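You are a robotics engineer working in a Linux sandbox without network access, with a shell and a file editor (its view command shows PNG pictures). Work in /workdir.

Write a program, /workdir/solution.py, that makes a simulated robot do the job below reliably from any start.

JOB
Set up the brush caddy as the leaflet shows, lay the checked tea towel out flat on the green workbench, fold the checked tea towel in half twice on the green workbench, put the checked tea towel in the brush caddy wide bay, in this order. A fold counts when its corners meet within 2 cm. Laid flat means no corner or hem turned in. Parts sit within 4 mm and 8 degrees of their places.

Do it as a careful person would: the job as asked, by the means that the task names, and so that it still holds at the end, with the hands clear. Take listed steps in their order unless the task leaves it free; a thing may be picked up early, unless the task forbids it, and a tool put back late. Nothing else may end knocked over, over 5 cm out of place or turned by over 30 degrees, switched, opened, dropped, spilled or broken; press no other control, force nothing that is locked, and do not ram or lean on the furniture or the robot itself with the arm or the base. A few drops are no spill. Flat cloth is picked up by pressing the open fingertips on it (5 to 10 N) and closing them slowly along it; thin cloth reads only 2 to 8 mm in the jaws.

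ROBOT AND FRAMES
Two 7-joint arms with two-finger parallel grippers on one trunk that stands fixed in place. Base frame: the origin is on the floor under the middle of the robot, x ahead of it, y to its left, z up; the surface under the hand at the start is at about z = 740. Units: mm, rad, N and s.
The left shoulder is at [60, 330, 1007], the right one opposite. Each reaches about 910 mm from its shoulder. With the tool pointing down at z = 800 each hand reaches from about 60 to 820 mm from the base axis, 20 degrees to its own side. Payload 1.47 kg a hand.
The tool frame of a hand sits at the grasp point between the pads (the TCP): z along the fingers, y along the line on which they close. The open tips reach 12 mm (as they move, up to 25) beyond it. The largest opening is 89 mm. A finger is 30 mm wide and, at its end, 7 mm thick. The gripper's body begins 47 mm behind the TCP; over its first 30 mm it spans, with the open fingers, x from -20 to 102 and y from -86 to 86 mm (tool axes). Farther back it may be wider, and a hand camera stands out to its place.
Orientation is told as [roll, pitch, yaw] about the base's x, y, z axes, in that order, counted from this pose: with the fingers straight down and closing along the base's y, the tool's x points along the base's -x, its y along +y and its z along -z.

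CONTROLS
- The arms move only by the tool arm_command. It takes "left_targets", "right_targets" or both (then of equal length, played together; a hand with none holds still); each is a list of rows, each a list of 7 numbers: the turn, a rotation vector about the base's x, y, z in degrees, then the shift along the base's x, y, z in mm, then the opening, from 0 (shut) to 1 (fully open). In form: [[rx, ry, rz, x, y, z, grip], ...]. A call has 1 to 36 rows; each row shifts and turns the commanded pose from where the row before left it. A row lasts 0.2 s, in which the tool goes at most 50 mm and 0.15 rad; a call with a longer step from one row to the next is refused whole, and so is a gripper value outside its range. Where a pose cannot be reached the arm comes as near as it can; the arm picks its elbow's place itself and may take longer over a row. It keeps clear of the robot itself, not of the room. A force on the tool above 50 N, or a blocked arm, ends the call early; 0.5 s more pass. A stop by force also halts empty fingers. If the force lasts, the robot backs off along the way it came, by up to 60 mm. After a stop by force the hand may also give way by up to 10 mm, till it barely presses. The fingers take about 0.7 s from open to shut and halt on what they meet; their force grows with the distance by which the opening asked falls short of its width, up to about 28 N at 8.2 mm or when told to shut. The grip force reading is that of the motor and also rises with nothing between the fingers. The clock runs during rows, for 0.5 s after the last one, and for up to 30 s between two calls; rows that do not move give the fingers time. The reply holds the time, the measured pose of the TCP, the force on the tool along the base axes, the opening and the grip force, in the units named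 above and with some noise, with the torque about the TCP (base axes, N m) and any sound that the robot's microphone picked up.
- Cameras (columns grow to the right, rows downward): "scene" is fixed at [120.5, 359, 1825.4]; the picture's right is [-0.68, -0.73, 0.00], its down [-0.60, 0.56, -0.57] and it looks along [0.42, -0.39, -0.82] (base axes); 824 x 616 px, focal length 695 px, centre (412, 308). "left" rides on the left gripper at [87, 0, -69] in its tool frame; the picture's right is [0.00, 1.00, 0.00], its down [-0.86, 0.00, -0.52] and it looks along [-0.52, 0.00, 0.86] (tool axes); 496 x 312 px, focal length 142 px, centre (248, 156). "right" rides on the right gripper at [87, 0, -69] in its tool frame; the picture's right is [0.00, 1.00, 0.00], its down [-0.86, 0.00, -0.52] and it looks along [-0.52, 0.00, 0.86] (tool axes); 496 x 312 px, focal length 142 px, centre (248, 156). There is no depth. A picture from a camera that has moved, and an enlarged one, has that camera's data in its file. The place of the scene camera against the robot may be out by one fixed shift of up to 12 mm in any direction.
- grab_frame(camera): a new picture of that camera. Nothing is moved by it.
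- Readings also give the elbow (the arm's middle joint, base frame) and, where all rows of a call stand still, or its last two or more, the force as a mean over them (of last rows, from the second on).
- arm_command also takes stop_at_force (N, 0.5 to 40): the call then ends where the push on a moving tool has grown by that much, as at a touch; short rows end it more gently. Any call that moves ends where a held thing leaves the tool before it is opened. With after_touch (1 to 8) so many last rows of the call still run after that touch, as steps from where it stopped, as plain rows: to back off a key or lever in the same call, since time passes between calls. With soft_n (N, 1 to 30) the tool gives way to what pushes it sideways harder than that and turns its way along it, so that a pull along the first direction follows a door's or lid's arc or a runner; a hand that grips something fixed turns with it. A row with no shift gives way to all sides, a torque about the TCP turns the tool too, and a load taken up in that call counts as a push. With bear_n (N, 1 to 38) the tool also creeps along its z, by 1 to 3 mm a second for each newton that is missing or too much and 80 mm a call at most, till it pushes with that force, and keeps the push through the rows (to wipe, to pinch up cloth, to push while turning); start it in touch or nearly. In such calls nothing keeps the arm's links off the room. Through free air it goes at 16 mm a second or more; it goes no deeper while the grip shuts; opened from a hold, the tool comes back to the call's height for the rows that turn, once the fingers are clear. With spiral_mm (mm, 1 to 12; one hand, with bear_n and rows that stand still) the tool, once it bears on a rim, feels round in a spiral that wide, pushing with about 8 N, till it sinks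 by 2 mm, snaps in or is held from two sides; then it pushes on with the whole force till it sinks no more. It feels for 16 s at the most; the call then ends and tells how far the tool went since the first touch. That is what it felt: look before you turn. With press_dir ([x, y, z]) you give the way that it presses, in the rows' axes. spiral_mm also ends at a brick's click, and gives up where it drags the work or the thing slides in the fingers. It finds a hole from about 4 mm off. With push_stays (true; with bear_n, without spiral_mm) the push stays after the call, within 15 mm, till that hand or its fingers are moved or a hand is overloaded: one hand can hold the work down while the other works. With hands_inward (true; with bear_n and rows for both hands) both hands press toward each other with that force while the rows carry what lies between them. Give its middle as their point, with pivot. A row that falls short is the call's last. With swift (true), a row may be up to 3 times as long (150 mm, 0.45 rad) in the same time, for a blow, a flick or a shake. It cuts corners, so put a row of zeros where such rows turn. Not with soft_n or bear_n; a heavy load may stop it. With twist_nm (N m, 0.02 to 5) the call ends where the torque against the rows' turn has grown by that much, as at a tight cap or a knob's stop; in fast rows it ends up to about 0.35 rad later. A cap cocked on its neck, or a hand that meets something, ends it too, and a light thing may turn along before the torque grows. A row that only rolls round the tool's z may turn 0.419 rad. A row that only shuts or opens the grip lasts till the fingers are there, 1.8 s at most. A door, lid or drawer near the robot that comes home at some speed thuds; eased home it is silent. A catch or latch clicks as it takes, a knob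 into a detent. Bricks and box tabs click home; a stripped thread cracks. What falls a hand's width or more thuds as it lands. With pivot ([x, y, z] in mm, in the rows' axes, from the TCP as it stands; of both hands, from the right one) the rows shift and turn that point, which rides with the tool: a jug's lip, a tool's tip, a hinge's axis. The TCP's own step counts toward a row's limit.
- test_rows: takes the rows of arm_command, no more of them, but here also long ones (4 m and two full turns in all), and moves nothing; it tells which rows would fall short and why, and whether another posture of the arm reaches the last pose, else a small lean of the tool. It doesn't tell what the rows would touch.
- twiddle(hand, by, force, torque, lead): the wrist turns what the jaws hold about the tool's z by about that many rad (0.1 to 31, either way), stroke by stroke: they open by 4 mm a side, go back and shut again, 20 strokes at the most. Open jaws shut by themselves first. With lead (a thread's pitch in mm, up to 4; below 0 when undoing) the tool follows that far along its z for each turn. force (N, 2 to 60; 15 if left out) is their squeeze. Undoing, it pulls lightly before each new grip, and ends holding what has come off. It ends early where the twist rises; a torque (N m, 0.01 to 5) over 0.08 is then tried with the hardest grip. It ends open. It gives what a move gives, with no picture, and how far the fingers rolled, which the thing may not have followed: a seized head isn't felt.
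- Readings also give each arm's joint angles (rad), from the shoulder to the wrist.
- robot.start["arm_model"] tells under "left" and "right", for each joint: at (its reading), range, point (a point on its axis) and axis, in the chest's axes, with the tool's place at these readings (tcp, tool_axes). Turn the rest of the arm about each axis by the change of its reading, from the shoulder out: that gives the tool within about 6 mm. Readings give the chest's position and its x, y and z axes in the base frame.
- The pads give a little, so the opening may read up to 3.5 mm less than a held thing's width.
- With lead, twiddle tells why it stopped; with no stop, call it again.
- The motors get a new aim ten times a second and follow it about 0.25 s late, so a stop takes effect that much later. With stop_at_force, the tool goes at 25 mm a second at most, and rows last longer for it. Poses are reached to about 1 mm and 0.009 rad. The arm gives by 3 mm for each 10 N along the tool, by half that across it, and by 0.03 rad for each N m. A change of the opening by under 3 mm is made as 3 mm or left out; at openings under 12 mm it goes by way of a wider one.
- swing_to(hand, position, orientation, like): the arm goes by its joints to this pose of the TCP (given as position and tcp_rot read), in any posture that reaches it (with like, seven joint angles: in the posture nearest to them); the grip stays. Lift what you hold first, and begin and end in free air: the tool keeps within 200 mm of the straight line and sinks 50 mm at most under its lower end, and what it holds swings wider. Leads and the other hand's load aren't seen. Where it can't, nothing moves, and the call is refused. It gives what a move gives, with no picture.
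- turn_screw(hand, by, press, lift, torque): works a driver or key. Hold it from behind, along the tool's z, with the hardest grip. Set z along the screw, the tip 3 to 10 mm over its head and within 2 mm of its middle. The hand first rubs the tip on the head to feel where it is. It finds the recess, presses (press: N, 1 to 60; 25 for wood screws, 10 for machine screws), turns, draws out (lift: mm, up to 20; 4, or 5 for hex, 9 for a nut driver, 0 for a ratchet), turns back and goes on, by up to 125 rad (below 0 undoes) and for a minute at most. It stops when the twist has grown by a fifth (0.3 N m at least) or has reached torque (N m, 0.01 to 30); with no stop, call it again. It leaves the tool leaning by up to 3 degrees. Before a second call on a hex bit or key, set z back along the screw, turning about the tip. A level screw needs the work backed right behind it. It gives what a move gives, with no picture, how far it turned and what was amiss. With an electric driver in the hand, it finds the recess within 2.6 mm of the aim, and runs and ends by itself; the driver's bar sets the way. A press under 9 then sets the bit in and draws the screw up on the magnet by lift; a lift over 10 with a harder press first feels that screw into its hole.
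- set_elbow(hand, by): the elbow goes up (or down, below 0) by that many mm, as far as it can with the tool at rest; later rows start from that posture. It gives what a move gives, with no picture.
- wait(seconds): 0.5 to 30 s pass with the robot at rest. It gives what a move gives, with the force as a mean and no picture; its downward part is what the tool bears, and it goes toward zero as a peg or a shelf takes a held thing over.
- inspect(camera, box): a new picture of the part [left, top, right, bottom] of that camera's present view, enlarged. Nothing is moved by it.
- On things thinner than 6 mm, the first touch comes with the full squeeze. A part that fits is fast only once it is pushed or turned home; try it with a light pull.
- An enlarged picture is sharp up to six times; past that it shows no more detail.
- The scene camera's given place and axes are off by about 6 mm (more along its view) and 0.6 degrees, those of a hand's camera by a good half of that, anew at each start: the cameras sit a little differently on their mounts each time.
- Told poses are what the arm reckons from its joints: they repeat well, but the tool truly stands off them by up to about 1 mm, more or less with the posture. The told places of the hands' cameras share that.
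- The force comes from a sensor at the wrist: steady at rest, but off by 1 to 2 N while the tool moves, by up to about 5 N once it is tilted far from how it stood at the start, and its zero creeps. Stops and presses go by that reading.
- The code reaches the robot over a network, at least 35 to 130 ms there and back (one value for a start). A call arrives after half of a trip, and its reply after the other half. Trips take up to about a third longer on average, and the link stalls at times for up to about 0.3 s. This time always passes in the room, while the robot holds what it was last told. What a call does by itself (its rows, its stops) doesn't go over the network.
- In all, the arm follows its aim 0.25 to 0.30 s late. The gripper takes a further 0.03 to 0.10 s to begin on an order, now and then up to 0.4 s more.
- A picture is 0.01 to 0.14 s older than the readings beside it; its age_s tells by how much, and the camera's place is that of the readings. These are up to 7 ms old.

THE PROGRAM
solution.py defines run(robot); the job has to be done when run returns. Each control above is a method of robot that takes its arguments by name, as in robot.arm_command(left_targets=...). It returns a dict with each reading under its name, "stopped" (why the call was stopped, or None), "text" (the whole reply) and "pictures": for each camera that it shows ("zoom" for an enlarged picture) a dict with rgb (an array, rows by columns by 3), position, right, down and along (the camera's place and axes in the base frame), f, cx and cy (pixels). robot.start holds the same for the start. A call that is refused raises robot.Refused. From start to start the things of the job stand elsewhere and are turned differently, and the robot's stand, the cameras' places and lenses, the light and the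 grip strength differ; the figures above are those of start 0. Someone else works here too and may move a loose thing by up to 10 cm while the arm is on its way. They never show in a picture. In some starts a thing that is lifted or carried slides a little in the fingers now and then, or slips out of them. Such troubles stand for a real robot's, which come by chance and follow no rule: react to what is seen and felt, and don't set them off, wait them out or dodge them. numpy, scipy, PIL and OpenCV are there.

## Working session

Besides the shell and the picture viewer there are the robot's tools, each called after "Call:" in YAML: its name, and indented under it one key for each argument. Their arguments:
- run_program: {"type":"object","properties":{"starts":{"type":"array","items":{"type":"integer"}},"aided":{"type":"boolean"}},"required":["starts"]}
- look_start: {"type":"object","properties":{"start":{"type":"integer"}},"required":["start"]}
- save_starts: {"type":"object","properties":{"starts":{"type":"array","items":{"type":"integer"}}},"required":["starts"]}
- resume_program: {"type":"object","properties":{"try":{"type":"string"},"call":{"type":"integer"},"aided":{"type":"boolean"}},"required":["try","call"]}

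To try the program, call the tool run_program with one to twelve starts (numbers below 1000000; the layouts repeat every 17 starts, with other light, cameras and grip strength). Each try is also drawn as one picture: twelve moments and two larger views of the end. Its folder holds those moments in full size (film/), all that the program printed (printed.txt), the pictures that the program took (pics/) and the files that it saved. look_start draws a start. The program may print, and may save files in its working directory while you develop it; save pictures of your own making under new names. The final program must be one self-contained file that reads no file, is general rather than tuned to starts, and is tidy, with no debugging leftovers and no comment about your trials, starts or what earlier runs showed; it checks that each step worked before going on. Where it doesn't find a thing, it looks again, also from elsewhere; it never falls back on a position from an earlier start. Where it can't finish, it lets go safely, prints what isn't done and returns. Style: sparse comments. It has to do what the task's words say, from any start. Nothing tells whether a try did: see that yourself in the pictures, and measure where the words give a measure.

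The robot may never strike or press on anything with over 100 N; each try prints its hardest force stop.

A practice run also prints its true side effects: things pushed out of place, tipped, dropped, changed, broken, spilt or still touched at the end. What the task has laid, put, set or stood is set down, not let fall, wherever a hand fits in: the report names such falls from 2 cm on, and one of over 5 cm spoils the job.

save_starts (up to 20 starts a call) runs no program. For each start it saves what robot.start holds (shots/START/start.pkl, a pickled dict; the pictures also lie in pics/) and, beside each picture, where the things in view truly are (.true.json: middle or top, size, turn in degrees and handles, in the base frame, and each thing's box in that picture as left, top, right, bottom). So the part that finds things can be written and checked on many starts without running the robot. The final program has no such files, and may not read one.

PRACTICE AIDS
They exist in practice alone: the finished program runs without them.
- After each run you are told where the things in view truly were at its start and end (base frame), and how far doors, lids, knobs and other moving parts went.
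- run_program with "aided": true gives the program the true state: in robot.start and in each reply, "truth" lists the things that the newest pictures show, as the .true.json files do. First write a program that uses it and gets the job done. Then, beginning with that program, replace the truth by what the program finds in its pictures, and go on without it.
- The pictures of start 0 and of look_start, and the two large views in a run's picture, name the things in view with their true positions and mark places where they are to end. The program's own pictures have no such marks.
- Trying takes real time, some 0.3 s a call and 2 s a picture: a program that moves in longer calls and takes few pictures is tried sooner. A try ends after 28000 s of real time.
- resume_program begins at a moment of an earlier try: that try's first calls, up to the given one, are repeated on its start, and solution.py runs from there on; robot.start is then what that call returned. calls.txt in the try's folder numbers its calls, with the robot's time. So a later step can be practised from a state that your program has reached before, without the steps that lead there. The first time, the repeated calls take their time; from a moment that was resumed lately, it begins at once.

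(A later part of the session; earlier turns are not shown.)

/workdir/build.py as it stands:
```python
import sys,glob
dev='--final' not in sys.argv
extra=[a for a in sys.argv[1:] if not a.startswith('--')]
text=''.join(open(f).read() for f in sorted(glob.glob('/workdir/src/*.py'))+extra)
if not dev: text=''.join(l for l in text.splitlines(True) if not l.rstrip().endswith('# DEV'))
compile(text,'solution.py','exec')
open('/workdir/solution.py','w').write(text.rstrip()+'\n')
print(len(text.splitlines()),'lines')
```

Call:
run_program:
  starts: [136,137,138,139,140,141,143,145,147,149,151,152]
  aided: true

```text
start 136: the program crashed; ended at 1172 s after 723 calls; force stops 0; side effects: none; picture: runs/104_start136/film.png
truly, at the start (base frame, mm): brush caddy middle [373.0, -60.0, 760.0], turned -93.0 degrees; caddy handle middle [628.0, -101.0, 791.0], turned -89.0 degrees; red tube middle [538.0, 24.0, 783.0], turned -89.0 degrees; red stencil brush middle [593.0, -25.0, 811.0], turned -89.0 degrees; paste stick middle [549.0, -79.0, 787.0], turned -89.0 degrees; yellow tube middle [539.0, -26.0, 783.0], turned -89.0 degrees; yellow stencil brush middle [591.0, 75.0, 811.0], turned -89.0 degrees; paste stick middle [573.0, -131.0, 787.0], turned -131.0 degrees; blue tube middle [695.0, 71.0, 754.0], turned -91.0 degrees; blue stencil brush middle [592.0, 25.0, 811.0], turned -89.0 degrees; paste stick middle [554.0, -242.0, 752.0], turned -175.0 degrees; checked tea towel middle [547.0, -355.0, 762.0], its own corners [[506.0, -242.0, 741.0], [490.0, -346.0, 741.0], [536.0, -460.0, 741.0], [559.0, -295.0, 748.0]], 20% lying open; green workbench top [648.0, -298.0, 740.0], turned -90.0 degrees; brush caddy wide bay top [376.0, -6.0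, 748.0], turned -93.0 degrees; small yellow t-shirt middle [519.0, 437.0, 772.0], its own corners (two of the hem, then the upper outer ends) [[428.0, 407.0, 746.0], [515.0, 398.0, 742.0], [594.0, 366.0, 743.0], [487.0, 532.0, 741.0]], the middle of its top edge [608.0, 483.0, 747.0], 23% lying open; brush board middle [579.0, -50.0, 758.0], turned -89.0 degrees
truly, at the end (base frame, mm): brush caddy middle [375.0, -59.0, 760.0], turned -93.0 degrees; caddy handle middle [373.0, -105.0, 793.0], turned 177.0 degrees; red tube middle [431.0, -138.0, 785.0], turned 46.0 degrees; red stencil brush middle [430.0, -138.0, 827.0], turned -75.0 degrees; paste stick middle [309.0, -181.0, 789.0], turned -119.0 degrees; yellow tube middle [371.0, -135.0, 785.0], turned -14.0 degrees; yellow stencil brush middle [372.0, -136.0, 827.0], turned -119.0 degrees; paste stick middle [367.0, -185.0, 789.0], turned 139.0 degrees; blue tube middle [311.0, -132.0, 785.0], turned 139.0 degrees; blue stencil brush middle [310.0, -131.0, 827.0], turned -134.0 degrees; paste stick middle [428.0, -188.0, 789.0], turned 23.0 degrees; checked tea towel middle [446.0, -398.0, 743.0], its own corners [[561.0, -243.0, 741.0], [317.0, -262.0, 752.0], [304.0, -557.0, 747.0], [567.0, -543.0, 741.0]], 91% lying open; green workbench top [648.0, -298.0, 740.0], turned -90.0 degrees; brush caddy wide bay top [378.0, -4.0, 748.0], turned -93.0 degrees; small yellow t-shirt middle [519.0, 437.0, 772.0], its own corners (two of the hem, then the upper outer ends) [[428.0, 407.0, 746.0], [515.0, 398.0, 742.0], [594.0, 366.0, 743.0], [487.0, 532.0, 741.0]], the middle of its top edge [608.0, 483.0, 747.0], 23% lying open
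Not done: the towel does not lie flat; the towel is not folded and put in the caddy.
Traceback (most recent call last):
  File "solution.py", line 155, in run
    raise RuntimeError("end of the time-limited experiment; this build is not the program")  # DEV
    ^^^^^^^^^^^^^^^^^^^^^^^^^^^^^^^^^^^^^^^^^^^^^^^^^^^^^^^^^^^^^^^^^^^^^^^^^^^^^^^^^^^^^^^
RuntimeError: end of the time-limited experiment; this build is not the program

start 137: the program crashed; ended at 880 s after 548 calls; force stops 0; side effects: none; picture: runs/104_start137/film.png
truly, at the start (base frame, mm): brush caddy middle [334.0, -55.0, 760.0], turned -93.0 degrees; caddy handle middle [581.0, -160.0, 791.0], turned -90.0 degrees; red tube middle [493.0, -33.0, 783.0], turned -90.0 degrees; red stencil brush middle [547.0, -83.0, 811.0], turned -90.0 degrees; paste stick middle [503.0, -136.0, 787.0], turned -90.0 degrees; yellow tube middle [493.0, -83.0, 783.0], turned -90.0 degrees; yellow stencil brush middle [547.0, 17.0, 811.0], turned -90.0 degrees; paste stick middle [547.0, -209.0, 787.0], turned -32.0 degrees; blue tube middle [627.0, 70.0, 754.0], turned -51.0 degrees; blue stencil brush middle [547.0, -33.0, 811.0], turned -90.0 degrees; paste stick middle [527.0, -301.0, 752.0], turned -179.0 degrees; checked tea towel middle [369.0, -456.0, 766.0], its own corners [[365.0, -346.0, 741.0], [330.0, -458.0, 742.0], [369.0, -567.0, 741.0], [374.0, -387.0, 781.0]], 18% lying open; green workbench top [598.0, -348.0, 740.0], turned -90.0 degrees; brush caddy wide bay top [337.0, 0.0, 748.0], turned -93.0 degrees; small yellow t-shirt middle [469.0, 387.0, 772.0], its own corners (two of the hem, then the upper outer ends) [[378.0, 357.0, 746.0], [465.0, 348.0, 742.0], [544.0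, 316.0, 743.0], [437.0, 482.0, 741.0]], the middle of its top edge [558.0, 433.0, 747.0], 23% lying open; brush board middle [533.0, -108.0, 758.0], turned -90.0 degrees
truly, at the end (base frame, mm): brush caddy middle [334.0, -56.0, 760.0], turned -93.0 degrees; caddy handle middle [332.0, -103.0, 793.0], turned 177.0 degrees; red tube middle [390.0, -136.0, 785.0], turned 45.0 degrees; red stencil brush middle [390.0, -135.0, 827.0], turned -75.0 degrees; paste stick middle [268.0, -178.0, 789.0], turned -120.0 degrees; yellow tube middle [330.0, -132.0, 785.0], turned -13.0 degrees; yellow stencil brush middle [329.0, -133.0, 827.0], turned -121.0 degrees; paste stick middle [387.0, -186.0, 789.0], turned -108.0 degrees; blue tube middle [270.0, -129.0, 785.0], turned -152.0 degrees; blue stencil brush middle [270.0, -129.0, 827.0], turned -105.0 degrees; paste stick middle [326.0, -180.0, 789.0], turned 3.0 degrees; checked tea towel middle [350.0, 4.0, 757.0], its own corners [[281.0, -64.0, 754.0], [276.0, -67.0, 753.0], [277.0, -70.0, 752.0], [299.0, -69.0, 762.0]], 23% lying open; green workbench top [598.0, -348.0, 740.0], turned -90.0 degrees; brush caddy wide bay top [337.0, -1.0, 748.0], turned -93.0 degrees; small yellow t-shirt middle [469.0, 387.0, 772.0], its own corners (two of the hem, then the upper outer ends) [[378.0, 357.0, 746.0], [465.0, 348.0, 742.0], [544.0, 316.0, 743.0], [437.0, 482.0, 741.0]], the middle of its top edge [558.0, 433.0, 747.0], 23% lying open
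Traceback (most recent call last):
  File "solution.py", line 155, in run
    raise RuntimeError("end of the time-limited experiment; this build is not the program")  # DEV
    ^^^^^^^^^^^^^^^^^^^^^^^^^^^^^^^^^^^^^^^^^^^^^^^^^^^^^^^^^^^^^^^^^^^^^^^^^^^^^^^^^^^^^^^
RuntimeError: end of the time-limited experiment; this build is not the program

start 138: the program crashed; ended at 1122 s after 655 calls; force stops 0; side effects: none; picture: runs/104_start138/film.png
truly, at the start (base frame, mm): brush caddy middle [332.0, -84.0, 760.0], turned -94.0 degrees; caddy handle middle [583.0, -126.0, 791.0], turned -88.0 degrees; red tube middle [491.0, -3.0, 783.0], turned -88.0 degrees; red stencil brush middle [546.0, -51.0, 811.0], turned -88.0 degrees; paste stick middle [515.0, -102.0, 787.0], turned -134.0 degrees; yellow tube middle [492.0, -53.0, 783.0], turned -88.0 degrees; yellow stencil brush middle [543.0, 49.0, 811.0], turned -88.0 degrees; paste stick middle [506.0, -157.0, 787.0], turned -88.0 degrees; blue tube middle [647.0, 35.0, 754.0], turned -89.0 degrees; blue stencil brush middle [545.0, -1.0, 811.0], turned -88.0 degrees; paste stick middle [473.0, -315.0, 781.0], turned -117.0 degrees; checked tea towel middle [397.0, -476.0, 761.0], its own corners [[375.0, -360.0, 741.0], [356.0, -478.0, 741.0], [386.0, -593.0, 741.0], [409.0, -405.0, 761.0]], 20% lying open; green workbench top [598.0, -348.0, 740.0], turned -90.0 degrees; brush caddy wide bay top [336.0, -29.0, 748.0], turned -94.0 degrees; small yellow t-shirt middle [469.0, 387.0, 772.0], its own corners (two of the hem, then the upper outer ends) [[378.0, 357.0, 746.0], [465.0, 349.0, 742.0], [543.0, 316.0, 743.0], [437.0, 482.0, 741.0]], the middle of its top edge [558.0, 433.0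, 747.0], 23% lying open; brush board middle [533.0, -76.0, 758.0], turned -88.0 degrees
truly, at the end (base frame, mm): brush caddy middle [331.0, -84.0, 760.0], turned -94.0 degrees; caddy handle middle [329.0, -129.0, 793.0], turned 176.0 degrees; red tube middle [385.0, -164.0, 785.0], turned 47.0 degrees; red stencil brush middle [386.0, -163.0, 827.0], turned -73.0 degrees; paste stick middle [262.0, -204.0, 789.0], turned -150.0 degrees; yellow tube middle [326.0, -160.0, 785.0], turned 1.0 degrees; yellow stencil brush middle [326.0, -161.0, 827.0], turned -118.0 degrees; paste stick middle [321.0, -208.0, 789.0], turned -118.0 degrees; blue tube middle [266.0, -155.0, 785.0], turned -78.0 degrees; blue stencil brush middle [266.0, -153.0, 827.0], turned -103.0 degrees; paste stick middle [382.0, -214.0, 789.0], turned 168.0 degrees; checked tea towel middle [338.0, -30.0, 755.0], its own corners [[254.0, -91.0, 755.0], [279.0, -95.0, 771.0], [249.0, -77.0, 751.0], [254.0, -90.0, 754.0]], 24% lying open; green workbench top [598.0, -348.0, 740.0], turned -90.0 degrees; brush caddy wide bay top [336.0, -29.0, 748.0], turned -94.0 degrees; small yellow t-shirt middle [469.0, 387.0, 772.0], its own corners (two of the hem, then the upper outer ends) [[378.0, 357.0, 746.0], [465.0, 349.0, 742.0], [543.0, 316.0, 743.0], [437.0, 482.0, 741.0]], the middle of its top edge [558.0, 433.0, 747.0], 23% lying open
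Traceback (most recent call last):
  File "solution.py", line 155, in run
    raise RuntimeError("end of the time-limited experiment; this build is not the program")  # DEV
    ^^^^^^^^^^^^^^^^^^^^^^^^^^^^^^^^^^^^^^^^^^^^^^^^^^^^^^^^^^^^^^^^^^^^^^^^^^^^^^^^^^^^^^^
RuntimeError: end of the time-limited experiment; this build is not the program

start 139: the program crashed; ended at 1164 s after 690 calls; force stops 0; side effects: none; picture: runs/104_start139/film.png
truly, at the start (base frame, mm): brush caddy middle [335.0, -114.0, 760.0], turned -89.0 degrees; caddy handle middle [578.0, -140.0, 791.0], turned -93.0 degrees; red tube middle [496.0, -10.0, 783.0], turned -93.0 degrees; red stencil brush middle [548.0, -62.0, 811.0], turned -93.0 degrees; paste stick middle [597.0, 36.0, 787.0], turned 62.0 degrees; yellow tube middle [494.0, -60.0, 783.0], turned -93.0 degrees; yellow stencil brush middle [552.0, 38.0, 811.0], turned -93.0 degrees; paste stick middle [533.0, -120.0, 787.0], turned 26.0 degrees; blue tube middle [533.0, -229.0, 783.0], turned 145.0 degrees; blue stencil brush middle [550.0, -12.0, 811.0], turned -93.0 degrees; paste stick middle [473.0, -302.0, 781.0], turned 68.0 degrees; checked tea towel middle [395.0, -482.0, 762.0], its own corners [[369.0, -366.0, 741.0], [351.0, -477.0, 741.0], [389.0, -580.0, 741.0], [406.0, -409.0, 747.0]], 18% lying open; green workbench top [598.0, -348.0, 740.0], turned -90.0 degrees; brush caddy wide bay top [334.0, -59.0, 748.0], turned -89.0 degrees; brush board middle [533.0, -86.0, 758.0], turned -93.0 degrees; small yellow t-shirt middle [469.0, 387.0, 772.0], its own corners (two of the hem, then the upper outer ends) [[378.0, 357.0, 746.0], [465.0, 349.0, 742.0], [543.0, 316.0, 743.0],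 [437.0, 482.0, 741.0]], the middle of its top edge [558.0, 433.0, 747.0], 23% lying open
truly, at the end (base frame, mm): brush caddy middle [336.0, -116.0, 760.0], turned -89.0 degrees; caddy handle middle [338.0, -162.0, 793.0], turned -179.0 degrees; red tube middle [398.0, -191.0, 785.0], turned 42.0 degrees; red stencil brush middle [398.0, -191.0, 827.0], turned -94.0 degrees; paste stick middle [278.0, -242.0, 789.0], turned 17.0 degrees; yellow tube middle [338.0, -192.0, 785.0], turned -17.0 degrees; yellow stencil brush middle [339.0, -191.0, 827.0], turned -123.0 degrees; paste stick middle [339.0, -241.0, 789.0], turned -65.0 degrees; blue tube middle [278.0, -192.0, 785.0], turned 160.0 degrees; blue stencil brush middle [278.0, -192.0, 827.0], turned -108.0 degrees; paste stick middle [398.0, -239.0, 789.0], turned 8.0 degrees; checked tea towel middle [344.0, -58.0, 757.0], its own corners [[288.0, -127.0, 749.0], [287.0, -121.0, 751.0], [261.0, -130.0, 749.0], [271.0, -127.0, 752.0]], 23% lying open; green workbench top [598.0, -348.0, 740.0], turned -90.0 degrees; brush caddy wide bay top [335.0, -61.0, 748.0], turned -89.0 degrees; small yellow t-shirt middle [469.0, 387.0, 772.0], its own corners (two of the hem, then the upper outer ends) [[378.0, 357.0, 746.0], [465.0, 349.0, 742.0], [543.0, 316.0, 743.0], [437.0, 482.0, 741.0]], the middle of its top edge [558.0, 433.0, 747.0], 23% lying open
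Looking again: something is in the way of the handle.
Traceback (most recent call last):
  File "solution.py", line 155, in run
    raise RuntimeError("end of the time-limited experiment; this build is not the program")  # DEV
    ^^^^^^^^^^^^^^^^^^^^^^^^^^^^^^^^^^^^^^^^^^^^^^^^^^^^^^^^^^^^^^^^^^^^^^^^^^^^^^^^^^^^^^^
RuntimeError: end of the time-limited experiment; this build is not the program

start 140: the program crashed; ended at 1026 s after 611 calls; force stops 0; side effects: none; picture: runs/104_start140/film.png
truly, at the start (base frame, mm): brush caddy middle [385.0, -44.0, 760.0], turned -87.0 degrees; caddy handle middle [638.0, -50.0, 791.0], turned -91.0 degrees; red tube middle [553.0, 78.0, 783.0], turned -91.0 degrees; red stencil brush middle [606.0, 27.0, 811.0], turned -91.0 degrees; paste stick middle [567.0, -82.0, 787.0], turned 87.0 degrees; yellow tube middle [552.0, 28.0, 783.0], turned -91.0 degrees; yellow stencil brush middle [608.0, 127.0, 811.0], turned -91.0 degrees; paste stick middle [598.0, -132.0, 787.0], turned -86.0 degrees; blue tube middle [652.0, 114.0, 783.0], turned -35.0 degrees; blue stencil brush middle [607.0, 77.0, 811.0], turned -91.0 degrees; paste stick middle [546.0, -270.0, 781.0], turned -51.0 degrees; checked tea towel middle [530.0, -431.0, 764.0], its own corners [[520.0, -322.0, 741.0], [489.0, -436.0, 741.0], [532.0, -534.0, 741.0], [507.0, -369.0, 771.0]], 16% lying open; green workbench top [648.0, -248.0, 740.0], turned -90.0 degrees; brush caddy wide bay top [383.0, 11.0, 748.0], turned -87.0 degrees; small yellow t-shirt middle [519.0, 487.0, 772.0], its own corners (two of the hem, then the upper outer ends) [[428.0, 457.0, 746.0], [515.0, 449.0, 742.0], [593.0, 416.0, 743.0], [487.0, 582.0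, 741.0]], the middle of its top edge [608.0, 533.0, 747.0], 23% lying open; brush board middle [592.0, 3.0, 758.0], turned -91.0 degrees
truly, at the end (base frame, mm): brush caddy middle [386.0, -46.0, 760.0], turned -87.0 degrees; caddy handle middle [388.0, -92.0, 793.0], turned -177.0 degrees; red tube middle [449.0, -119.0, 785.0], turned 44.0 degrees; red stencil brush middle [449.0, -119.0, 827.0], turned -77.0 degrees; paste stick middle [330.0, -172.0, 789.0], turned 56.0 degrees; yellow tube middle [389.0, -122.0, 785.0], turned -16.0 degrees; yellow stencil brush middle [390.0, -121.0, 827.0], turned -136.0 degrees; paste stick middle [450.0, -169.0, 789.0], turned -160.0 degrees; blue tube middle [329.0, -124.0, 785.0], turned -96.0 degrees; blue stencil brush middle [328.0, -124.0, 827.0], turned -106.0 degrees; paste stick middle [390.0, -171.0, 789.0], turned -125.0 degrees; checked tea towel middle [523.0, -426.0, 748.0], its own corners [[512.0, -276.0, 744.0], [545.0, -466.0, 741.0], [349.0, -541.0, 746.0], [570.0, -537.0, 741.0]], 40% lying open; green workbench top [648.0, -248.0, 740.0], turned -90.0 degrees; brush caddy wide bay top [383.0, 9.0, 748.0], turned -87.0 degrees; small yellow t-shirt middle [519.0, 487.0, 772.0], its own corners (two of the hem, then the upper outer ends) [[428.0, 457.0, 746.0], [515.0, 449.0, 742.0], [593.0, 416.0, 743.0], [487.0, 582.0, 741.0]], the middle of its top edge [608.0, 533.0, 747.0], 23% lying open
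Not done: the towel does not lie flat; the towel is not folded and put in the caddy.
Traceback (most recent call last):
  File "solution.py", line 155, in run
    raise RuntimeError("end of the time-limited experiment; this build is not the program")  # DEV
    ^^^^^^^^^^^^^^^^^^^^^^^^^^^^^^^^^^^^^^^^^^^^^^^^^^^^^^^^^^^^^^^^^^^^^^^^^^^^^^^^^^^^^^^
RuntimeError: end of the time-limited experiment; this build is not the program

start 141: the program crashed; ended at 1089 s after 665 calls; force stops 0; side effects: none; picture: runs/104_start141/film.png
truly, at the start (base frame, mm): brush caddy middle [375.0, -221.0, 760.0], turned -86.0 degrees; caddy handle middle [631.0, -273.0, 791.0], turned -89.0 degrees; red tube middle [646.0, -4.0, 754.0], turned 152.0 degrees; red stencil brush middle [596.0, -197.0, 811.0], turned -89.0 degrees; paste stick middle [553.0, -250.0, 787.0], turned -89.0 degrees; yellow tube middle [542.0, -197.0, 783.0], turned -89.0 degrees; yellow stencil brush middle [595.0, -97.0, 811.0], turned -89.0 degrees; paste stick middle [598.0, -298.0, 787.0], turned 150.0 degrees; blue tube middle [541.0, -97.0, 783.0], turned -89.0 degrees; blue stencil brush middle [596.0, -147.0, 811.0], turned -89.0 degrees; paste stick middle [576.0, -416.0, 781.0], turned 14.0 degrees; checked tea towel middle [465.0, -587.0, 763.0], its own corners [[423.0, -467.0, 741.0], [415.0, -575.0, 741.0], [473.0, -690.0, 741.0], [453.0, -535.0, 774.0]], 19% lying open; green workbench top [648.0, -448.0, 740.0], turned -90.0 degrees; brush caddy wide bay top [371.0, -166.0, 748.0], turned -86.0 degrees; small yellow t-shirt middle [519.0, 287.0, 772.0], its own corners (two of the hem, then the upper outer ends) [[428.0, 257.0, 746.0], [515.0, 249.0, 742.0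], [593.0, 216.0, 743.0], [487.0, 382.0, 741.0]], the middle of its top edge [608.0, 333.0, 747.0], 23% lying open; brush board middle [582.0, -222.0, 758.0], turned -89.0 degrees
truly, at the end (base frame, mm): brush caddy middle [373.0, -222.0, 760.0], turned -87.0 degrees; caddy handle middle [377.0, -268.0, 793.0], turned -177.0 degrees; red tube middle [438.0, -294.0, 785.0], turned -10.0 degrees; red stencil brush middle [436.0, -294.0, 827.0], turned -105.0 degrees; paste stick middle [320.0, -351.0, 789.0], turned -165.0 degrees; yellow tube middle [378.0, -299.0, 785.0], turned 119.0 degrees; yellow stencil brush middle [375.0, -299.0, 827.0], turned -121.0 degrees; paste stick middle [440.0, -345.0, 789.0], turned 90.0 degrees; blue tube middle [318.0, -302.0, 785.0], turned 137.0 degrees; blue stencil brush middle [318.0, -301.0, 827.0], turned -105.0 degrees; paste stick middle [381.0, -348.0, 789.0], turned -47.0 degrees; checked tea towel middle [376.0, -172.0, 756.0], its own corners [[313.0, -251.0, 750.0], [315.0, -249.0, 752.0], [298.0, -239.0, 751.0], [305.0, -231.0, 756.0]], 23% lying open; green workbench top [648.0, -448.0, 740.0], turned -90.0 degrees; brush caddy wide bay top [370.0, -168.0, 748.0], turned -87.0 degrees; small yellow t-shirt middle [519.0, 287.0, 772.0], its own corners (two of the hem, then the upper outer ends) [[428.0, 257.0, 746.0], [515.0, 249.0, 742.0], [593.0, 216.0, 743.0], [487.0, 382.0, 741.0]], the middle of its top edge [608.0, 333.0, 747.0], 23% lying open
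Traceback (most recent call last):
  File "solution.py", line 155, in run
    raise RuntimeError("end of the time-limited experiment; this build is not the program")  # DEV
    ^^^^^^^^^^^^^^^^^^^^^^^^^^^^^^^^^^^^^^^^^^^^^^^^^^^^^^^^^^^^^^^^^^^^^^^^^^^^^^^^^^^^^^^
RuntimeError: end of the time-limited experiment; this build is not the program

start 143: the program crashed; ended at 1160 s after 714 calls; force stops 0; side effects: none; picture: runs/104_start143/film.png
truly, at the start (base frame, mm): brush caddy middle [371.0, -101.0, 761.0], turned -92.0 degrees; caddy handle middle [633.0, -91.0, 791.0], turned -88.0 degrees; red tube middle [637.0, 95.0, 783.0], turned -5.0 degrees; red stencil brush middle [596.0, -16.0, 811.0], turned -88.0 degrees; paste stick middle [529.0, -87.0, 787.0], turned -86.0 degrees; yellow tube middle [542.0, -18.0, 783.0], turned -88.0 degrees; yellow stencil brush middle [592.0, 84.0, 811.0], turned -88.0 degrees; paste stick middle [597.0, -88.0, 787.0], turned 92.0 degrees; blue tube middle [538.0, 82.0, 783.0], turned -88.0 degrees; blue stencil brush middle [594.0, 34.0, 811.0], turned -88.0 degrees; paste stick middle [543.0, -276.0, 781.0], turned 168.0 degrees; checked tea towel middle [437.0, -358.0, 763.0], its own corners [[466.0, -254.0, 740.0], [409.0, -360.0, 741.0], [436.0, -458.0, 741.0], [380.0, -380.0, 753.0]], 16% lying open; green workbench top [648.0, -298.0, 740.0], turned -90.0 degrees; brush caddy wide bay top [373.0, -46.0, 749.0], turned -92.0 degrees; small yellow t-shirt middle [519.0, 437.0, 772.0], its own corners (two of the hem, then the upper outer ends) [[428.0, 407.0, 746.0], [515.0, 399.0, 742.0], [593.0, 366.0, 743.0], [487.0, 532.0, 741.0]], the middle of its top edge [608.0, 483.0, 747.0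], 23% lying open; brush board middle [583.0, -41.0, 758.0], turned -88.0 degrees
truly, at the end (base frame, mm): brush caddy middle [372.0, -105.0, 760.0], turned -91.0 degrees; caddy handle middle [369.0, -151.0, 793.0], turned 179.0 degrees; red tube middle [429.0, -182.0, 785.0], turned -49.0 degrees; red stencil brush middle [429.0, -183.0, 827.0], turned -73.0 degrees; paste stick middle [307.0, -227.0, 789.0], turned -116.0 degrees; yellow tube middle [369.0, -181.0, 785.0], turned 30.0 degrees; yellow stencil brush middle [369.0, -182.0, 827.0], turned -118.0 degrees; paste stick middle [427.0, -230.0, 789.0], turned 18.0 degrees; blue tube middle [309.0, -179.0, 785.0], turned 33.0 degrees; blue stencil brush middle [309.0, -181.0, 827.0], turned -132.0 degrees; paste stick middle [369.0, -231.0, 789.0], turned 93.0 degrees; checked tea towel middle [460.0, -368.0, 745.0], its own corners [[603.0, -222.0, 753.0], [603.0, -509.0, 744.0], [294.0, -487.0, 741.0], [320.0, -259.0, 748.0]], 82% lying open; green workbench top [648.0, -298.0, 740.0], turned -90.0 degrees; brush caddy wide bay top [373.0, -50.0, 748.0], turned -91.0 degrees; small yellow t-shirt middle [519.0, 437.0, 772.0], its own corners (two of the hem, then the upper outer ends) [[428.0, 407.0, 746.0], [515.0, 399.0, 742.0], [593.0, 366.0, 743.0], [487.0, 532.0, 741.0]], the middle of its top edge [608.0, 483.0, 747.0], 23% lying open
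Not done: the towel does not lie flat; the towel is not folded and put in the caddy.
Traceback (most recent call last):
  File "solution.py", line 155, in run
    raise RuntimeError("end of the time-limited experiment; this build is not the program")  # DEV
    ^^^^^^^^^^^^^^^^^^^^^^^^^^^^^^^^^^^^^^^^^^^^^^^^^^^^^^^^^^^^^^^^^^^^^^^^^^^^^^^^^^^^^^^
RuntimeError: end of the time-limited experiment; this build is not the program

start 145: the program crashed; ended at 922 s after 576 calls; force stops 0; side effects: none; picture: runs/104_start145/film.png
truly, at the start (base frame, mm): brush caddy middle [355.0, -79.0, 760.0], turned -90.0 degrees; caddy handle middle [583.0, -126.0, 791.0], turned -91.0 degrees; red tube middle [497.0, 2.0, 783.0], turned -91.0 degrees; red stencil brush middle [550.0, -49.0, 811.0], turned -91.0 degrees; paste stick middle [544.0, -93.0, 787.0], turned -36.0 degrees; yellow tube middle [659.0, 51.0, 754.0], turned 97.0 degrees; yellow stencil brush middle [552.0, 51.0, 811.0], turned -91.0 degrees; paste stick middle [516.0, -152.0, 787.0], turned -177.0 degrees; blue tube middle [498.0, 52.0, 783.0], turned -91.0 degrees; blue stencil brush middle [551.0, 1.0, 811.0], turned -91.0 degrees; paste stick middle [513.0, -305.0, 781.0], turned 42.0 degrees; checked tea towel middle [446.0, -494.0, 761.0], its own corners [[427.0, -380.0, 741.0], [399.0, -489.0, 741.0], [426.0, -610.0, 741.0], [469.0, -442.0, 744.0]], 21% lying open; green workbench top [598.0, -348.0, 740.0], turned -90.0 degrees; brush caddy wide bay top [354.0, -24.0, 748.0], turned -90.0 degrees; caddy leaflet middle [752.0, -259.0, 873.0], turned -89.0 degrees; brush board middle [536.0, -74.0, 758.0], turned -91.0 degrees
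truly, at the end (base frame, mm): brush caddy middle [353.0, -77.0, 760.0], turned -90.0 degrees; caddy handle middle [353.0, -123.0, 793.0], turned -180.0 degrees; red tube middle [412.0, -153.0, 785.0], turned 43.0 degrees; red stencil brush middle [413.0, -154.0, 827.0], turned -91.0 degrees; paste stick middle [292.0, -201.0, 789.0], turned -96.0 degrees; yellow tube middle [352.0, -153.0, 785.0], turned 156.0 degrees; yellow stencil brush middle [352.0, -152.0, 827.0], turned -121.0 degrees; paste stick middle [413.0, -202.0, 789.0], turned 108.0 degrees; blue tube middle [293.0, -153.0, 785.0], turned 176.0 degrees; blue stencil brush middle [293.0, -152.0, 827.0], turned -107.0 degrees; paste stick middle [354.0, -202.0, 789.0], turned -34.0 degrees; checked tea towel middle [354.0, -19.0, 756.0], its own corners [[277.0, -86.0, 753.0], [281.0, -76.0, 754.0], [278.0, -88.0, 749.0], [277.0, -85.0, 750.0]], 22% lying open; green workbench top [598.0, -348.0, 740.0], turned -90.0 degrees; brush caddy wide bay top [353.0, -22.0, 748.0], turned -90.0 degrees; small yellow t-shirt middle [469.0, 387.0, 772.0], its own corners (two of the hem, then the upper outer ends) [[378.0, 357.0, 746.0], [465.0, 349.0, 742.0], [543.0, 316.0, 743.0], [437.0, 482.0, 741.0]], the middle of its top edge [558.0, 433.0, 747.0], 23% lying open
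Traceback (most recent call last):
  File "solution.py", line 155, in run
    raise RuntimeError("end of the time-limited experiment; this build is not the program")  # DEV
    ^^^^^^^^^^^^^^^^^^^^^^^^^^^^^^^^^^^^^^^^^^^^^^^^^^^^^^^^^^^^^^^^^^^^^^^^^^^^^^^^^^^^^^^
RuntimeError: end of the time-limited experiment; this build is not the program

start 147: the program crashed; ended at 1122 s after 666 calls; force stops 0; side effects: none; picture: runs/104_start147/film.png
truly, at the start (base frame, mm): brush caddy middle [396.0, -109.0, 760.0], turned -88.0 degrees; caddy handle middle [634.0, -102.0, 791.0], turned -89.0 degrees; red tube middle [544.0, 23.0, 783.0], turned -89.0 degrees; red stencil brush middle [599.0, -26.0, 811.0], turned -89.0 degrees; paste stick middle [687.0, 77.0, 752.0], turned -89.0 degrees; yellow tube middle [598.0, -85.0, 783.0], turned -102.0 degrees; yellow stencil brush middle [598.0, 74.0, 811.0], turned -89.0 degrees; paste stick middle [565.0, -179.0, 787.0], turned 67.0 degrees; blue tube middle [638.0, 23.0, 783.0], turned 175.0 degrees; blue stencil brush middle [598.0, 24.0, 811.0], turned -89.0 degrees; paste stick middle [574.0, -300.0, 781.0], turned 4.0 degrees; checked tea towel middle [485.0, -482.0, 761.0], its own corners [[488.0, -373.0, 741.0], [442.0, -456.0, 741.0], [450.0, -579.0, 742.0], [487.0, -431.0, 774.0]], 20% lying open; green workbench top [648.0, -298.0, 740.0], turned -90.0 degrees; brush caddy wide bay top [393.0, -54.0, 748.0], turned -88.0 degrees; brush board middle [586.0, -51.0, 758.0], turned -89.0 degrees; small yellow t-shirt middle [519.0, 437.0, 772.0], its own corners (two of the hem, then the upper outer ends) [[428.0, 407.0, 746.0], [515.0, 399.0, 742.0], [593.0, 366.0, 743.0], [487.0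, 532.0, 741.0]], the middle of its top edge [608.0, 483.0, 747.0], 23% lying open
truly, at the end (base frame, mm): brush caddy middle [394.0, -107.0, 760.0], turned -88.0 degrees; caddy handle middle [397.0, -153.0, 793.0], turned -178.0 degrees; red tube middle [457.0, -180.0, 785.0], turned 122.0 degrees; red stencil brush middle [455.0, -181.0, 827.0], turned -89.0 degrees; paste stick middle [457.0, -230.0, 789.0], turned 109.0 degrees; yellow tube middle [397.0, -183.0, 785.0], turned -163.0 degrees; yellow stencil brush middle [397.0, -183.0, 827.0], turned -120.0 degrees; paste stick middle [398.0, -232.0, 789.0], turned -23.0 degrees; blue tube middle [337.0, -186.0, 785.0], turned 100.0 degrees; blue stencil brush middle [338.0, -186.0, 827.0], turned -135.0 degrees; paste stick middle [340.0, -236.0, 789.0], turned -71.0 degrees; checked tea towel middle [491.0, -415.0, 742.0], its own corners [[626.0, -242.0, 745.0], [339.0, -289.0, 753.0], [356.0, -584.0, 747.0], [641.0, -555.0, 742.0]], 94% lying open; green workbench top [648.0, -298.0, 740.0], turned -90.0 degrees; brush caddy wide bay top [392.0, -52.0, 748.0], turned -88.0 degrees; small yellow t-shirt middle [519.0, 437.0, 772.0], its own corners (two of the hem, then the upper outer ends) [[428.0, 407.0, 746.0], [515.0, 399.0, 742.0], [593.0, 366.0, 743.0], [487.0, 532.0, 741.0]], the middle of its top edge [608.0, 483.0, 747.0], 23% lying open
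Looking again: no paste stick is in sight and in reach.
Not done: the towel does not lie flat; the towel is not folded and put in the caddy.
Traceback (most recent call last):
  File "solution.py", line 155, in run
    raise RuntimeError("end of the time-limited experiment; this build is not the program")  # DEV
    ^^^^^^^^^^^^^^^^^^^^^^^^^^^^^^^^^^^^^^^^^^^^^^^^^^^^^^^^^^^^^^^^^^^^^^^^^^^^^^^^^^^^^^^
RuntimeError: end of the time-limited experiment; this build is not the program

start 149: the program crashed; ended at 1162 s after 722 calls; force stops 0; side effects: none; picture: runs/104_start149/film.png
truly, at the start (base frame, mm): brush caddy middle [430.0, -126.0, 760.0], turned 87.0 degrees; caddy handle middle [681.0, -160.0, 791.0], turned -90.0 degrees; red tube middle [593.0, -33.0, 783.0], turned -90.0 degrees; red stencil brush middle [647.0, -83.0, 811.0], turned -90.0 degrees; paste stick middle [576.0, -111.0, 787.0], turned -172.0 degrees; yellow tube middle [647.0, -231.0, 783.0], turned -91.0 degrees; yellow stencil brush middle [647.0, 17.0, 811.0], turned -90.0 degrees; paste stick middle [581.0, -224.0, 787.0], turned 119.0 degrees; blue tube middle [593.0, 17.0, 783.0], turned -90.0 degrees; blue stencil brush middle [647.0, -33.0, 811.0], turned -90.0 degrees; paste stick middle [603.0, -383.0, 781.0], turned 27.0 degrees; checked tea towel middle [566.0, -444.0, 762.0], its own corners [[559.0, -327.0, 741.0], [524.0, -436.0, 741.0], [550.0, -545.0, 741.0], [552.0, -392.0, 774.0]], 18% lying open; green workbench top [698.0, -348.0, 740.0], turned -90.0 degrees; brush caddy wide bay top [427.0, -181.0, 748.0], turned 87.0 degrees; small yellow t-shirt middle [569.0, 387.0, 772.0], its own corners (two of the hem, then the upper outer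 ends) [[478.0, 357.0, 746.0], [565.0, 349.0, 742.0], [643.0, 316.0, 743.0], [537.0, 482.0, 741.0]], the middle of its top edge [658.0, 433.0, 747.0], 23% lying open; brush board middle [633.0, -108.0, 758.0], turned -90.0 degrees
truly, at the end (base frame, mm): brush caddy middle [427.0, -125.0, 760.0], turned 88.0 degrees; caddy handle middle [429.0, -79.0, 793.0], turned 178.0 degrees; red tube middle [369.0, -47.0, 785.0], turned 45.0 degrees; red stencil brush middle [369.0, -47.0, 827.0], turned -59.0 degrees; paste stick middle [370.0, 0.0, 789.0], turned -126.0 degrees; yellow tube middle [429.0, -49.0, 785.0], turned -61.0 degrees; yellow stencil brush middle [432.0, -49.0, 827.0], turned -105.0 degrees; paste stick middle [490.0, -4.0, 789.0], turned 165.0 degrees; blue tube middle [489.0, -51.0, 785.0], turned -179.0 degrees; blue stencil brush middle [488.0, -53.0, 827.0], turned -74.0 degrees; paste stick middle [432.0, -2.0, 789.0], turned 102.0 degrees; checked tea towel middle [423.0, -179.0, 754.0], its own corners [[340.0, -238.0, 753.0], [358.0, -251.0, 749.0], [337.0, -227.0, 749.0], [343.0, -242.0, 749.0]], 24% lying open; green workbench top [698.0, -348.0, 740.0], turned -90.0 degrees; brush caddy wide bay top [425.0, -180.0, 748.0], turned 88.0 degrees; small yellow t-shirt middle [569.0, 387.0, 772.0], its own corners (two of the hem, then the upper outer ends) [[478.0, 357.0, 746.0], [565.0, 349.0, 742.0], [643.0, 316.0, 743.0], [537.0, 482.0, 741.0]], the middle of its top edge [658.0, 433.0, 747.0], 23% lying open
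Not done: no longer seen in place: handle.
Traceback (most recent call last):
  File "solution.py", line 155, in run
    raise RuntimeError("end of the time-limited experiment; this build is not the program")  # DEV
    ^^^^^^^^^^^^^^^^^^^^^^^^^^^^^^^^^^^^^^^^^^^^^^^^^^^^^^^^^^^^^^^^^^^^^^^^^^^^^^^^^^^^^^^
RuntimeError: end of the time-limited experiment; this build is not the program

start 151: the program crashed; ended at 1060 s after 679 calls; force stops 0; side effects: none; picture: runs/104_start151/film.png
truly, at the start (base frame, mm): brush caddy middle [335.0, -107.0, 760.0], turned -85.0 degrees; caddy handle middle [581.0, -210.0, 791.0], turned -90.0 degrees; red tube middle [493.0, -83.0, 783.0], turned -90.0 degrees; red stencil brush middle [547.0, -133.0, 811.0], turned -90.0 degrees; paste stick middle [503.0, -186.0, 787.0], turned -90.0 degrees; yellow tube middle [493.0, -133.0, 783.0], turned -90.0 degrees; yellow stencil brush middle [547.0, -33.0, 811.0], turned -90.0 degrees; paste stick middle [526.0, -267.0, 787.0], turned -132.0 degrees; blue tube middle [493.0, -33.0, 783.0], turned -90.0 degrees; blue stencil brush middle [547.0, -83.0, 811.0], turned -90.0 degrees; paste stick middle [491.0, -461.0, 781.0], turned -45.0 degrees; checked tea towel middle [427.0, -458.0, 767.0], its own corners [[428.0, -340.0, 741.0], [414.0, -465.0, 741.0], [470.0, -546.0, 741.0], [354.0, -422.0, 743.0]], 19% lying open; green workbench top [598.0, -398.0, 740.0], turned -90.0 degrees; brush caddy wide bay top [330.0, -53.0, 748.0], turned -85.0 degrees; brush board middle [533.0, -158.0, 758.0], turned -90.0 degrees; small yellow t-shirt middle [469.0, 337.0, 772.0], its own corners (two of the hem, then the upper outer ends) [[378.0, 307.0, 746.0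], [465.0, 299.0, 742.0], [543.0, 266.0, 743.0], [437.0, 432.0, 741.0]], the middle of its top edge [558.0, 383.0, 747.0], 23% lying open
truly, at the end (base frame, mm): brush caddy middle [334.0, -105.0, 760.0], turned -85.0 degrees; caddy handle middle [338.0, -151.0, 793.0], turned -175.0 degrees; red tube middle [400.0, -176.0, 785.0], turned 45.0 degrees; red stencil brush middle [400.0, -176.0, 827.0], turned -75.0 degrees; paste stick middle [283.0, -235.0, 789.0], turned -165.0 degrees; yellow tube middle [340.0, -180.0, 785.0], turned -15.0 degrees; yellow stencil brush middle [339.0, -181.0, 827.0], turned -120.0 degrees; paste stick middle [344.0, -230.0, 789.0], turned 138.0 degrees; blue tube middle [281.0, -185.0, 785.0], turned 179.0 degrees; blue stencil brush middle [281.0, -188.0, 827.0], turned -105.0 degrees; paste stick middle [403.0, -223.0, 789.0], turned -90.0 degrees; checked tea towel middle [415.0, -407.0, 744.0], its own corners [[554.0, -557.0, 746.0], [259.0, -530.0, 743.0], [300.0, -264.0, 741.0], [565.0, -321.0, 767.0]], 82% lying open; green workbench top [598.0, -398.0, 740.0], turned -90.0 degrees; brush caddy wide bay top [330.0, -50.0, 748.0], turned -85.0 degrees; small yellow t-shirt middle [469.0, 337.0, 772.0], its own corners (two of the hem, then the upper outer ends) [[378.0, 307.0, 746.0], [465.0, 299.0, 742.0], [543.0, 266.0, 743.0], [437.0, 432.0, 741.0]], the middle of its top edge [558.0, 383.0, 747.0], 23% lying open
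Not done: the towel does not lie flat; the towel is not folded and put in the caddy.
Traceback (most recent call last):
  File "solution.py", line 155, in run
    raise RuntimeError("end of the time-limited experiment; this build is not the program")  # DEV
    ^^^^^^^^^^^^^^^^^^^^^^^^^^^^^^^^^^^^^^^^^^^^^^^^^^^^^^^^^^^^^^^^^^^^^^^^^^^^^^^^^^^^^^^
RuntimeError: end of the time-limited experiment; this build is not the program

start 152: the program crashed; ended at 1102 s after 680 calls; force stops 0; side effects: none; picture: runs/104_start152/film.png
truly, at the start (base frame, mm): brush caddy middle [341.0, -121.0, 760.0], turned -89.0 degrees; caddy handle middle [581.0, -144.0, 791.0], turned -92.0 degrees; red tube middle [652.0, 26.0, 754.0], turned 89.0 degrees; red stencil brush middle [549.0, -66.0, 811.0], turned -92.0 degrees; paste stick middle [520.0, -127.0, 787.0], turned 13.0 degrees; yellow tube middle [495.0, -64.0, 783.0], turned -92.0 degrees; yellow stencil brush middle [552.0, 34.0, 811.0], turned -92.0 degrees; paste stick middle [541.0, -177.0, 787.0], turned -28.0 degrees; blue tube middle [498.0, 36.0, 783.0], turned -92.0 degrees; blue stencil brush middle [551.0, -16.0, 811.0], turned -92.0 degrees; paste stick middle [514.0, -299.0, 781.0], turned -174.0 degrees; checked tea towel middle [431.0, -452.0, 764.0], its own corners [[402.0, -338.0, 741.0], [380.0, -446.0, 741.0], [416.0, -550.0, 741.0], [407.0, -407.0, 778.0]], 19% lying open; green workbench top [598.0, -348.0, 740.0], turned -90.0 degrees; brush caddy wide bay top [340.0, -66.0, 748.0], turned -89.0 degrees; small yellow t-shirt middle [469.0, 387.0, 772.0], its own corners (two of the hem, then the upper outer ends) [[378.0, 357.0, 746.0], [465.0, 349.0, 742.0],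 [543.0, 316.0, 743.0], [437.0, 482.0, 741.0]], the middle of its top edge [558.0, 433.0, 747.0], 23% lying open; brush board middle [534.0, -90.0, 758.0], turned -92.0 degrees
truly, at the end (base frame, mm): brush caddy middle [340.0, -119.0, 760.0], turned -89.0 degrees; caddy handle middle [341.0, -165.0, 793.0], turned -179.0 degrees; red tube middle [403.0, -194.0, 785.0], turned -29.0 degrees; red stencil brush middle [400.0, -194.0, 827.0], turned -92.0 degrees; paste stick middle [284.0, -245.0, 789.0], turned -16.0 degrees; yellow tube middle [342.0, -195.0, 785.0], turned 14.0 degrees; yellow stencil brush middle [343.0, -194.0, 827.0], turned -121.0 degrees; paste stick middle [404.0, -242.0, 789.0], turned -87.0 degrees; blue tube middle [282.0, -197.0, 785.0], turned -157.0 degrees; blue stencil brush middle [283.0, -197.0, 827.0], turned -91.0 degrees; paste stick middle [344.0, -246.0, 789.0], turned 113.0 degrees; checked tea towel middle [486.0, -400.0, 743.0], its own corners [[609.0, -226.0, 746.0], [374.0, -274.0, 753.0], [332.0, -556.0, 747.0], [626.0, -541.0, 741.0]], 83% lying open; green workbench top [598.0, -348.0, 740.0], turned -90.0 degrees; brush caddy wide bay top [339.0, -64.0, 748.0], turned -89.0 degrees; small yellow t-shirt middle [469.0, 387.0, 772.0], its own corners (two of the hem, then the upper outer ends) [[378.0, 357.0, 746.0], [465.0, 349.0, 742.0], [543.0, 316.0, 743.0], [437.0, 482.0, 741.0]], the middle of its top edge [558.0, 433.0, 747.0], 23% lying open
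Looking again: the yellow tube is no longer there.
Not done: the towel does not lie flat; the towel is not folded and put in the caddy.
Traceback (most recent call last):
  File "solution.py", line 155, in run
    raise RuntimeError("end of the time-limited experiment; this build is not the program")  # DEV
    ^^^^^^^^^^^^^^^^^^^^^^^^^^^^^^^^^^^^^^^^^^^^^^^^^^^^^^^^^^^^^^^^^^^^^^^^^^^^^^^^^^^^^^^
RuntimeError: end of the time-limited experiment; this build is not the program
```

```bash
cd /workdir && python3 build.py --final && python3 tmp/lint.py | head -4; cmp solution.py tmp/final_v2.py && echo SAME; wc solution.py; diff tmp/final_v1.py tmp/final_v2.py | head -200
```

```text
2455 lines
undefined set()
unused defs []
free in misses {'found', 'views', 'contours'}
unused in likeness {'half'}
SAME
  2455  14541 119278 solution.py
1158c1158
< def carry(hand, goal, blocks, load=np.zeros((0, 3))):
---
> def carry(hand, goal, blocks, load=np.zeros((0, 3)), margin=14):
1168c1168
<         if gap > 14:
---
>         if gap > margin:
1380c1380,1381
<         carry(hand, (move.place[0] + (max(depth, 14) + SPARE + 4) * UP, move.place[1]), self.blocks(held), move.load())
---
>         carry(hand, (move.place[0] + (max(depth, 14) + SPARE + 4) * UP, move.place[1]), self.blocks(held), move.load(),
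>               30 if isinstance(held, Handle) else 14)
1532c1533
<                 if not self.take_stock():
---
>                 if not self.take_stock() or attempt > 1:
2093c2094,2098
< PATIENCE = 5000
---
> PATIENCE = 10000
> 
> 
> def steps_since(done, *names):
>     return list(itertools.takewhile(lambda step: step not in names, done[::-1]))
2237c2242
<         stuck = cloth.share < 0.75 and [step for step in done if step != "turn"][-2:] == ["rehang"] * 2
---
>         stuck = steps_since(done, "unfurl", "hang").count("rehang") > 1
2240c2245
<         if hem and done[-3:] != ["turn"] * 3:
---
>         if hem:
2244a2250
>         if hem and steps_since(done, "unfurl", "hang", "rehang").count("turn") < 3:
2278c2284
< FOLDS = 10
---
> FOLDS = 20
2381c2387
<         hand.move(over(-115, 100), over(-85, 78), over(-40, 55), over(5, 32), over(18, Caddy.FLOOR + 14), speed=15)
---
>         hand.move(over(-115, 100), over(-85, 78), over(-40, 55), over(5, 32), over(32, Caddy.FLOOR + 14), speed=15)
2384,2385c2390,2391
<         for hand.grip in np.linspace(14, 60, 7)[1:]:
<             rows.append(hand.row(at(away, 0) * 3.8))
---
>         for hand.grip in np.linspace(14, 48, 7)[1:]:
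>             rows.append(hand.row(at(away, 0) * 2.8))
```

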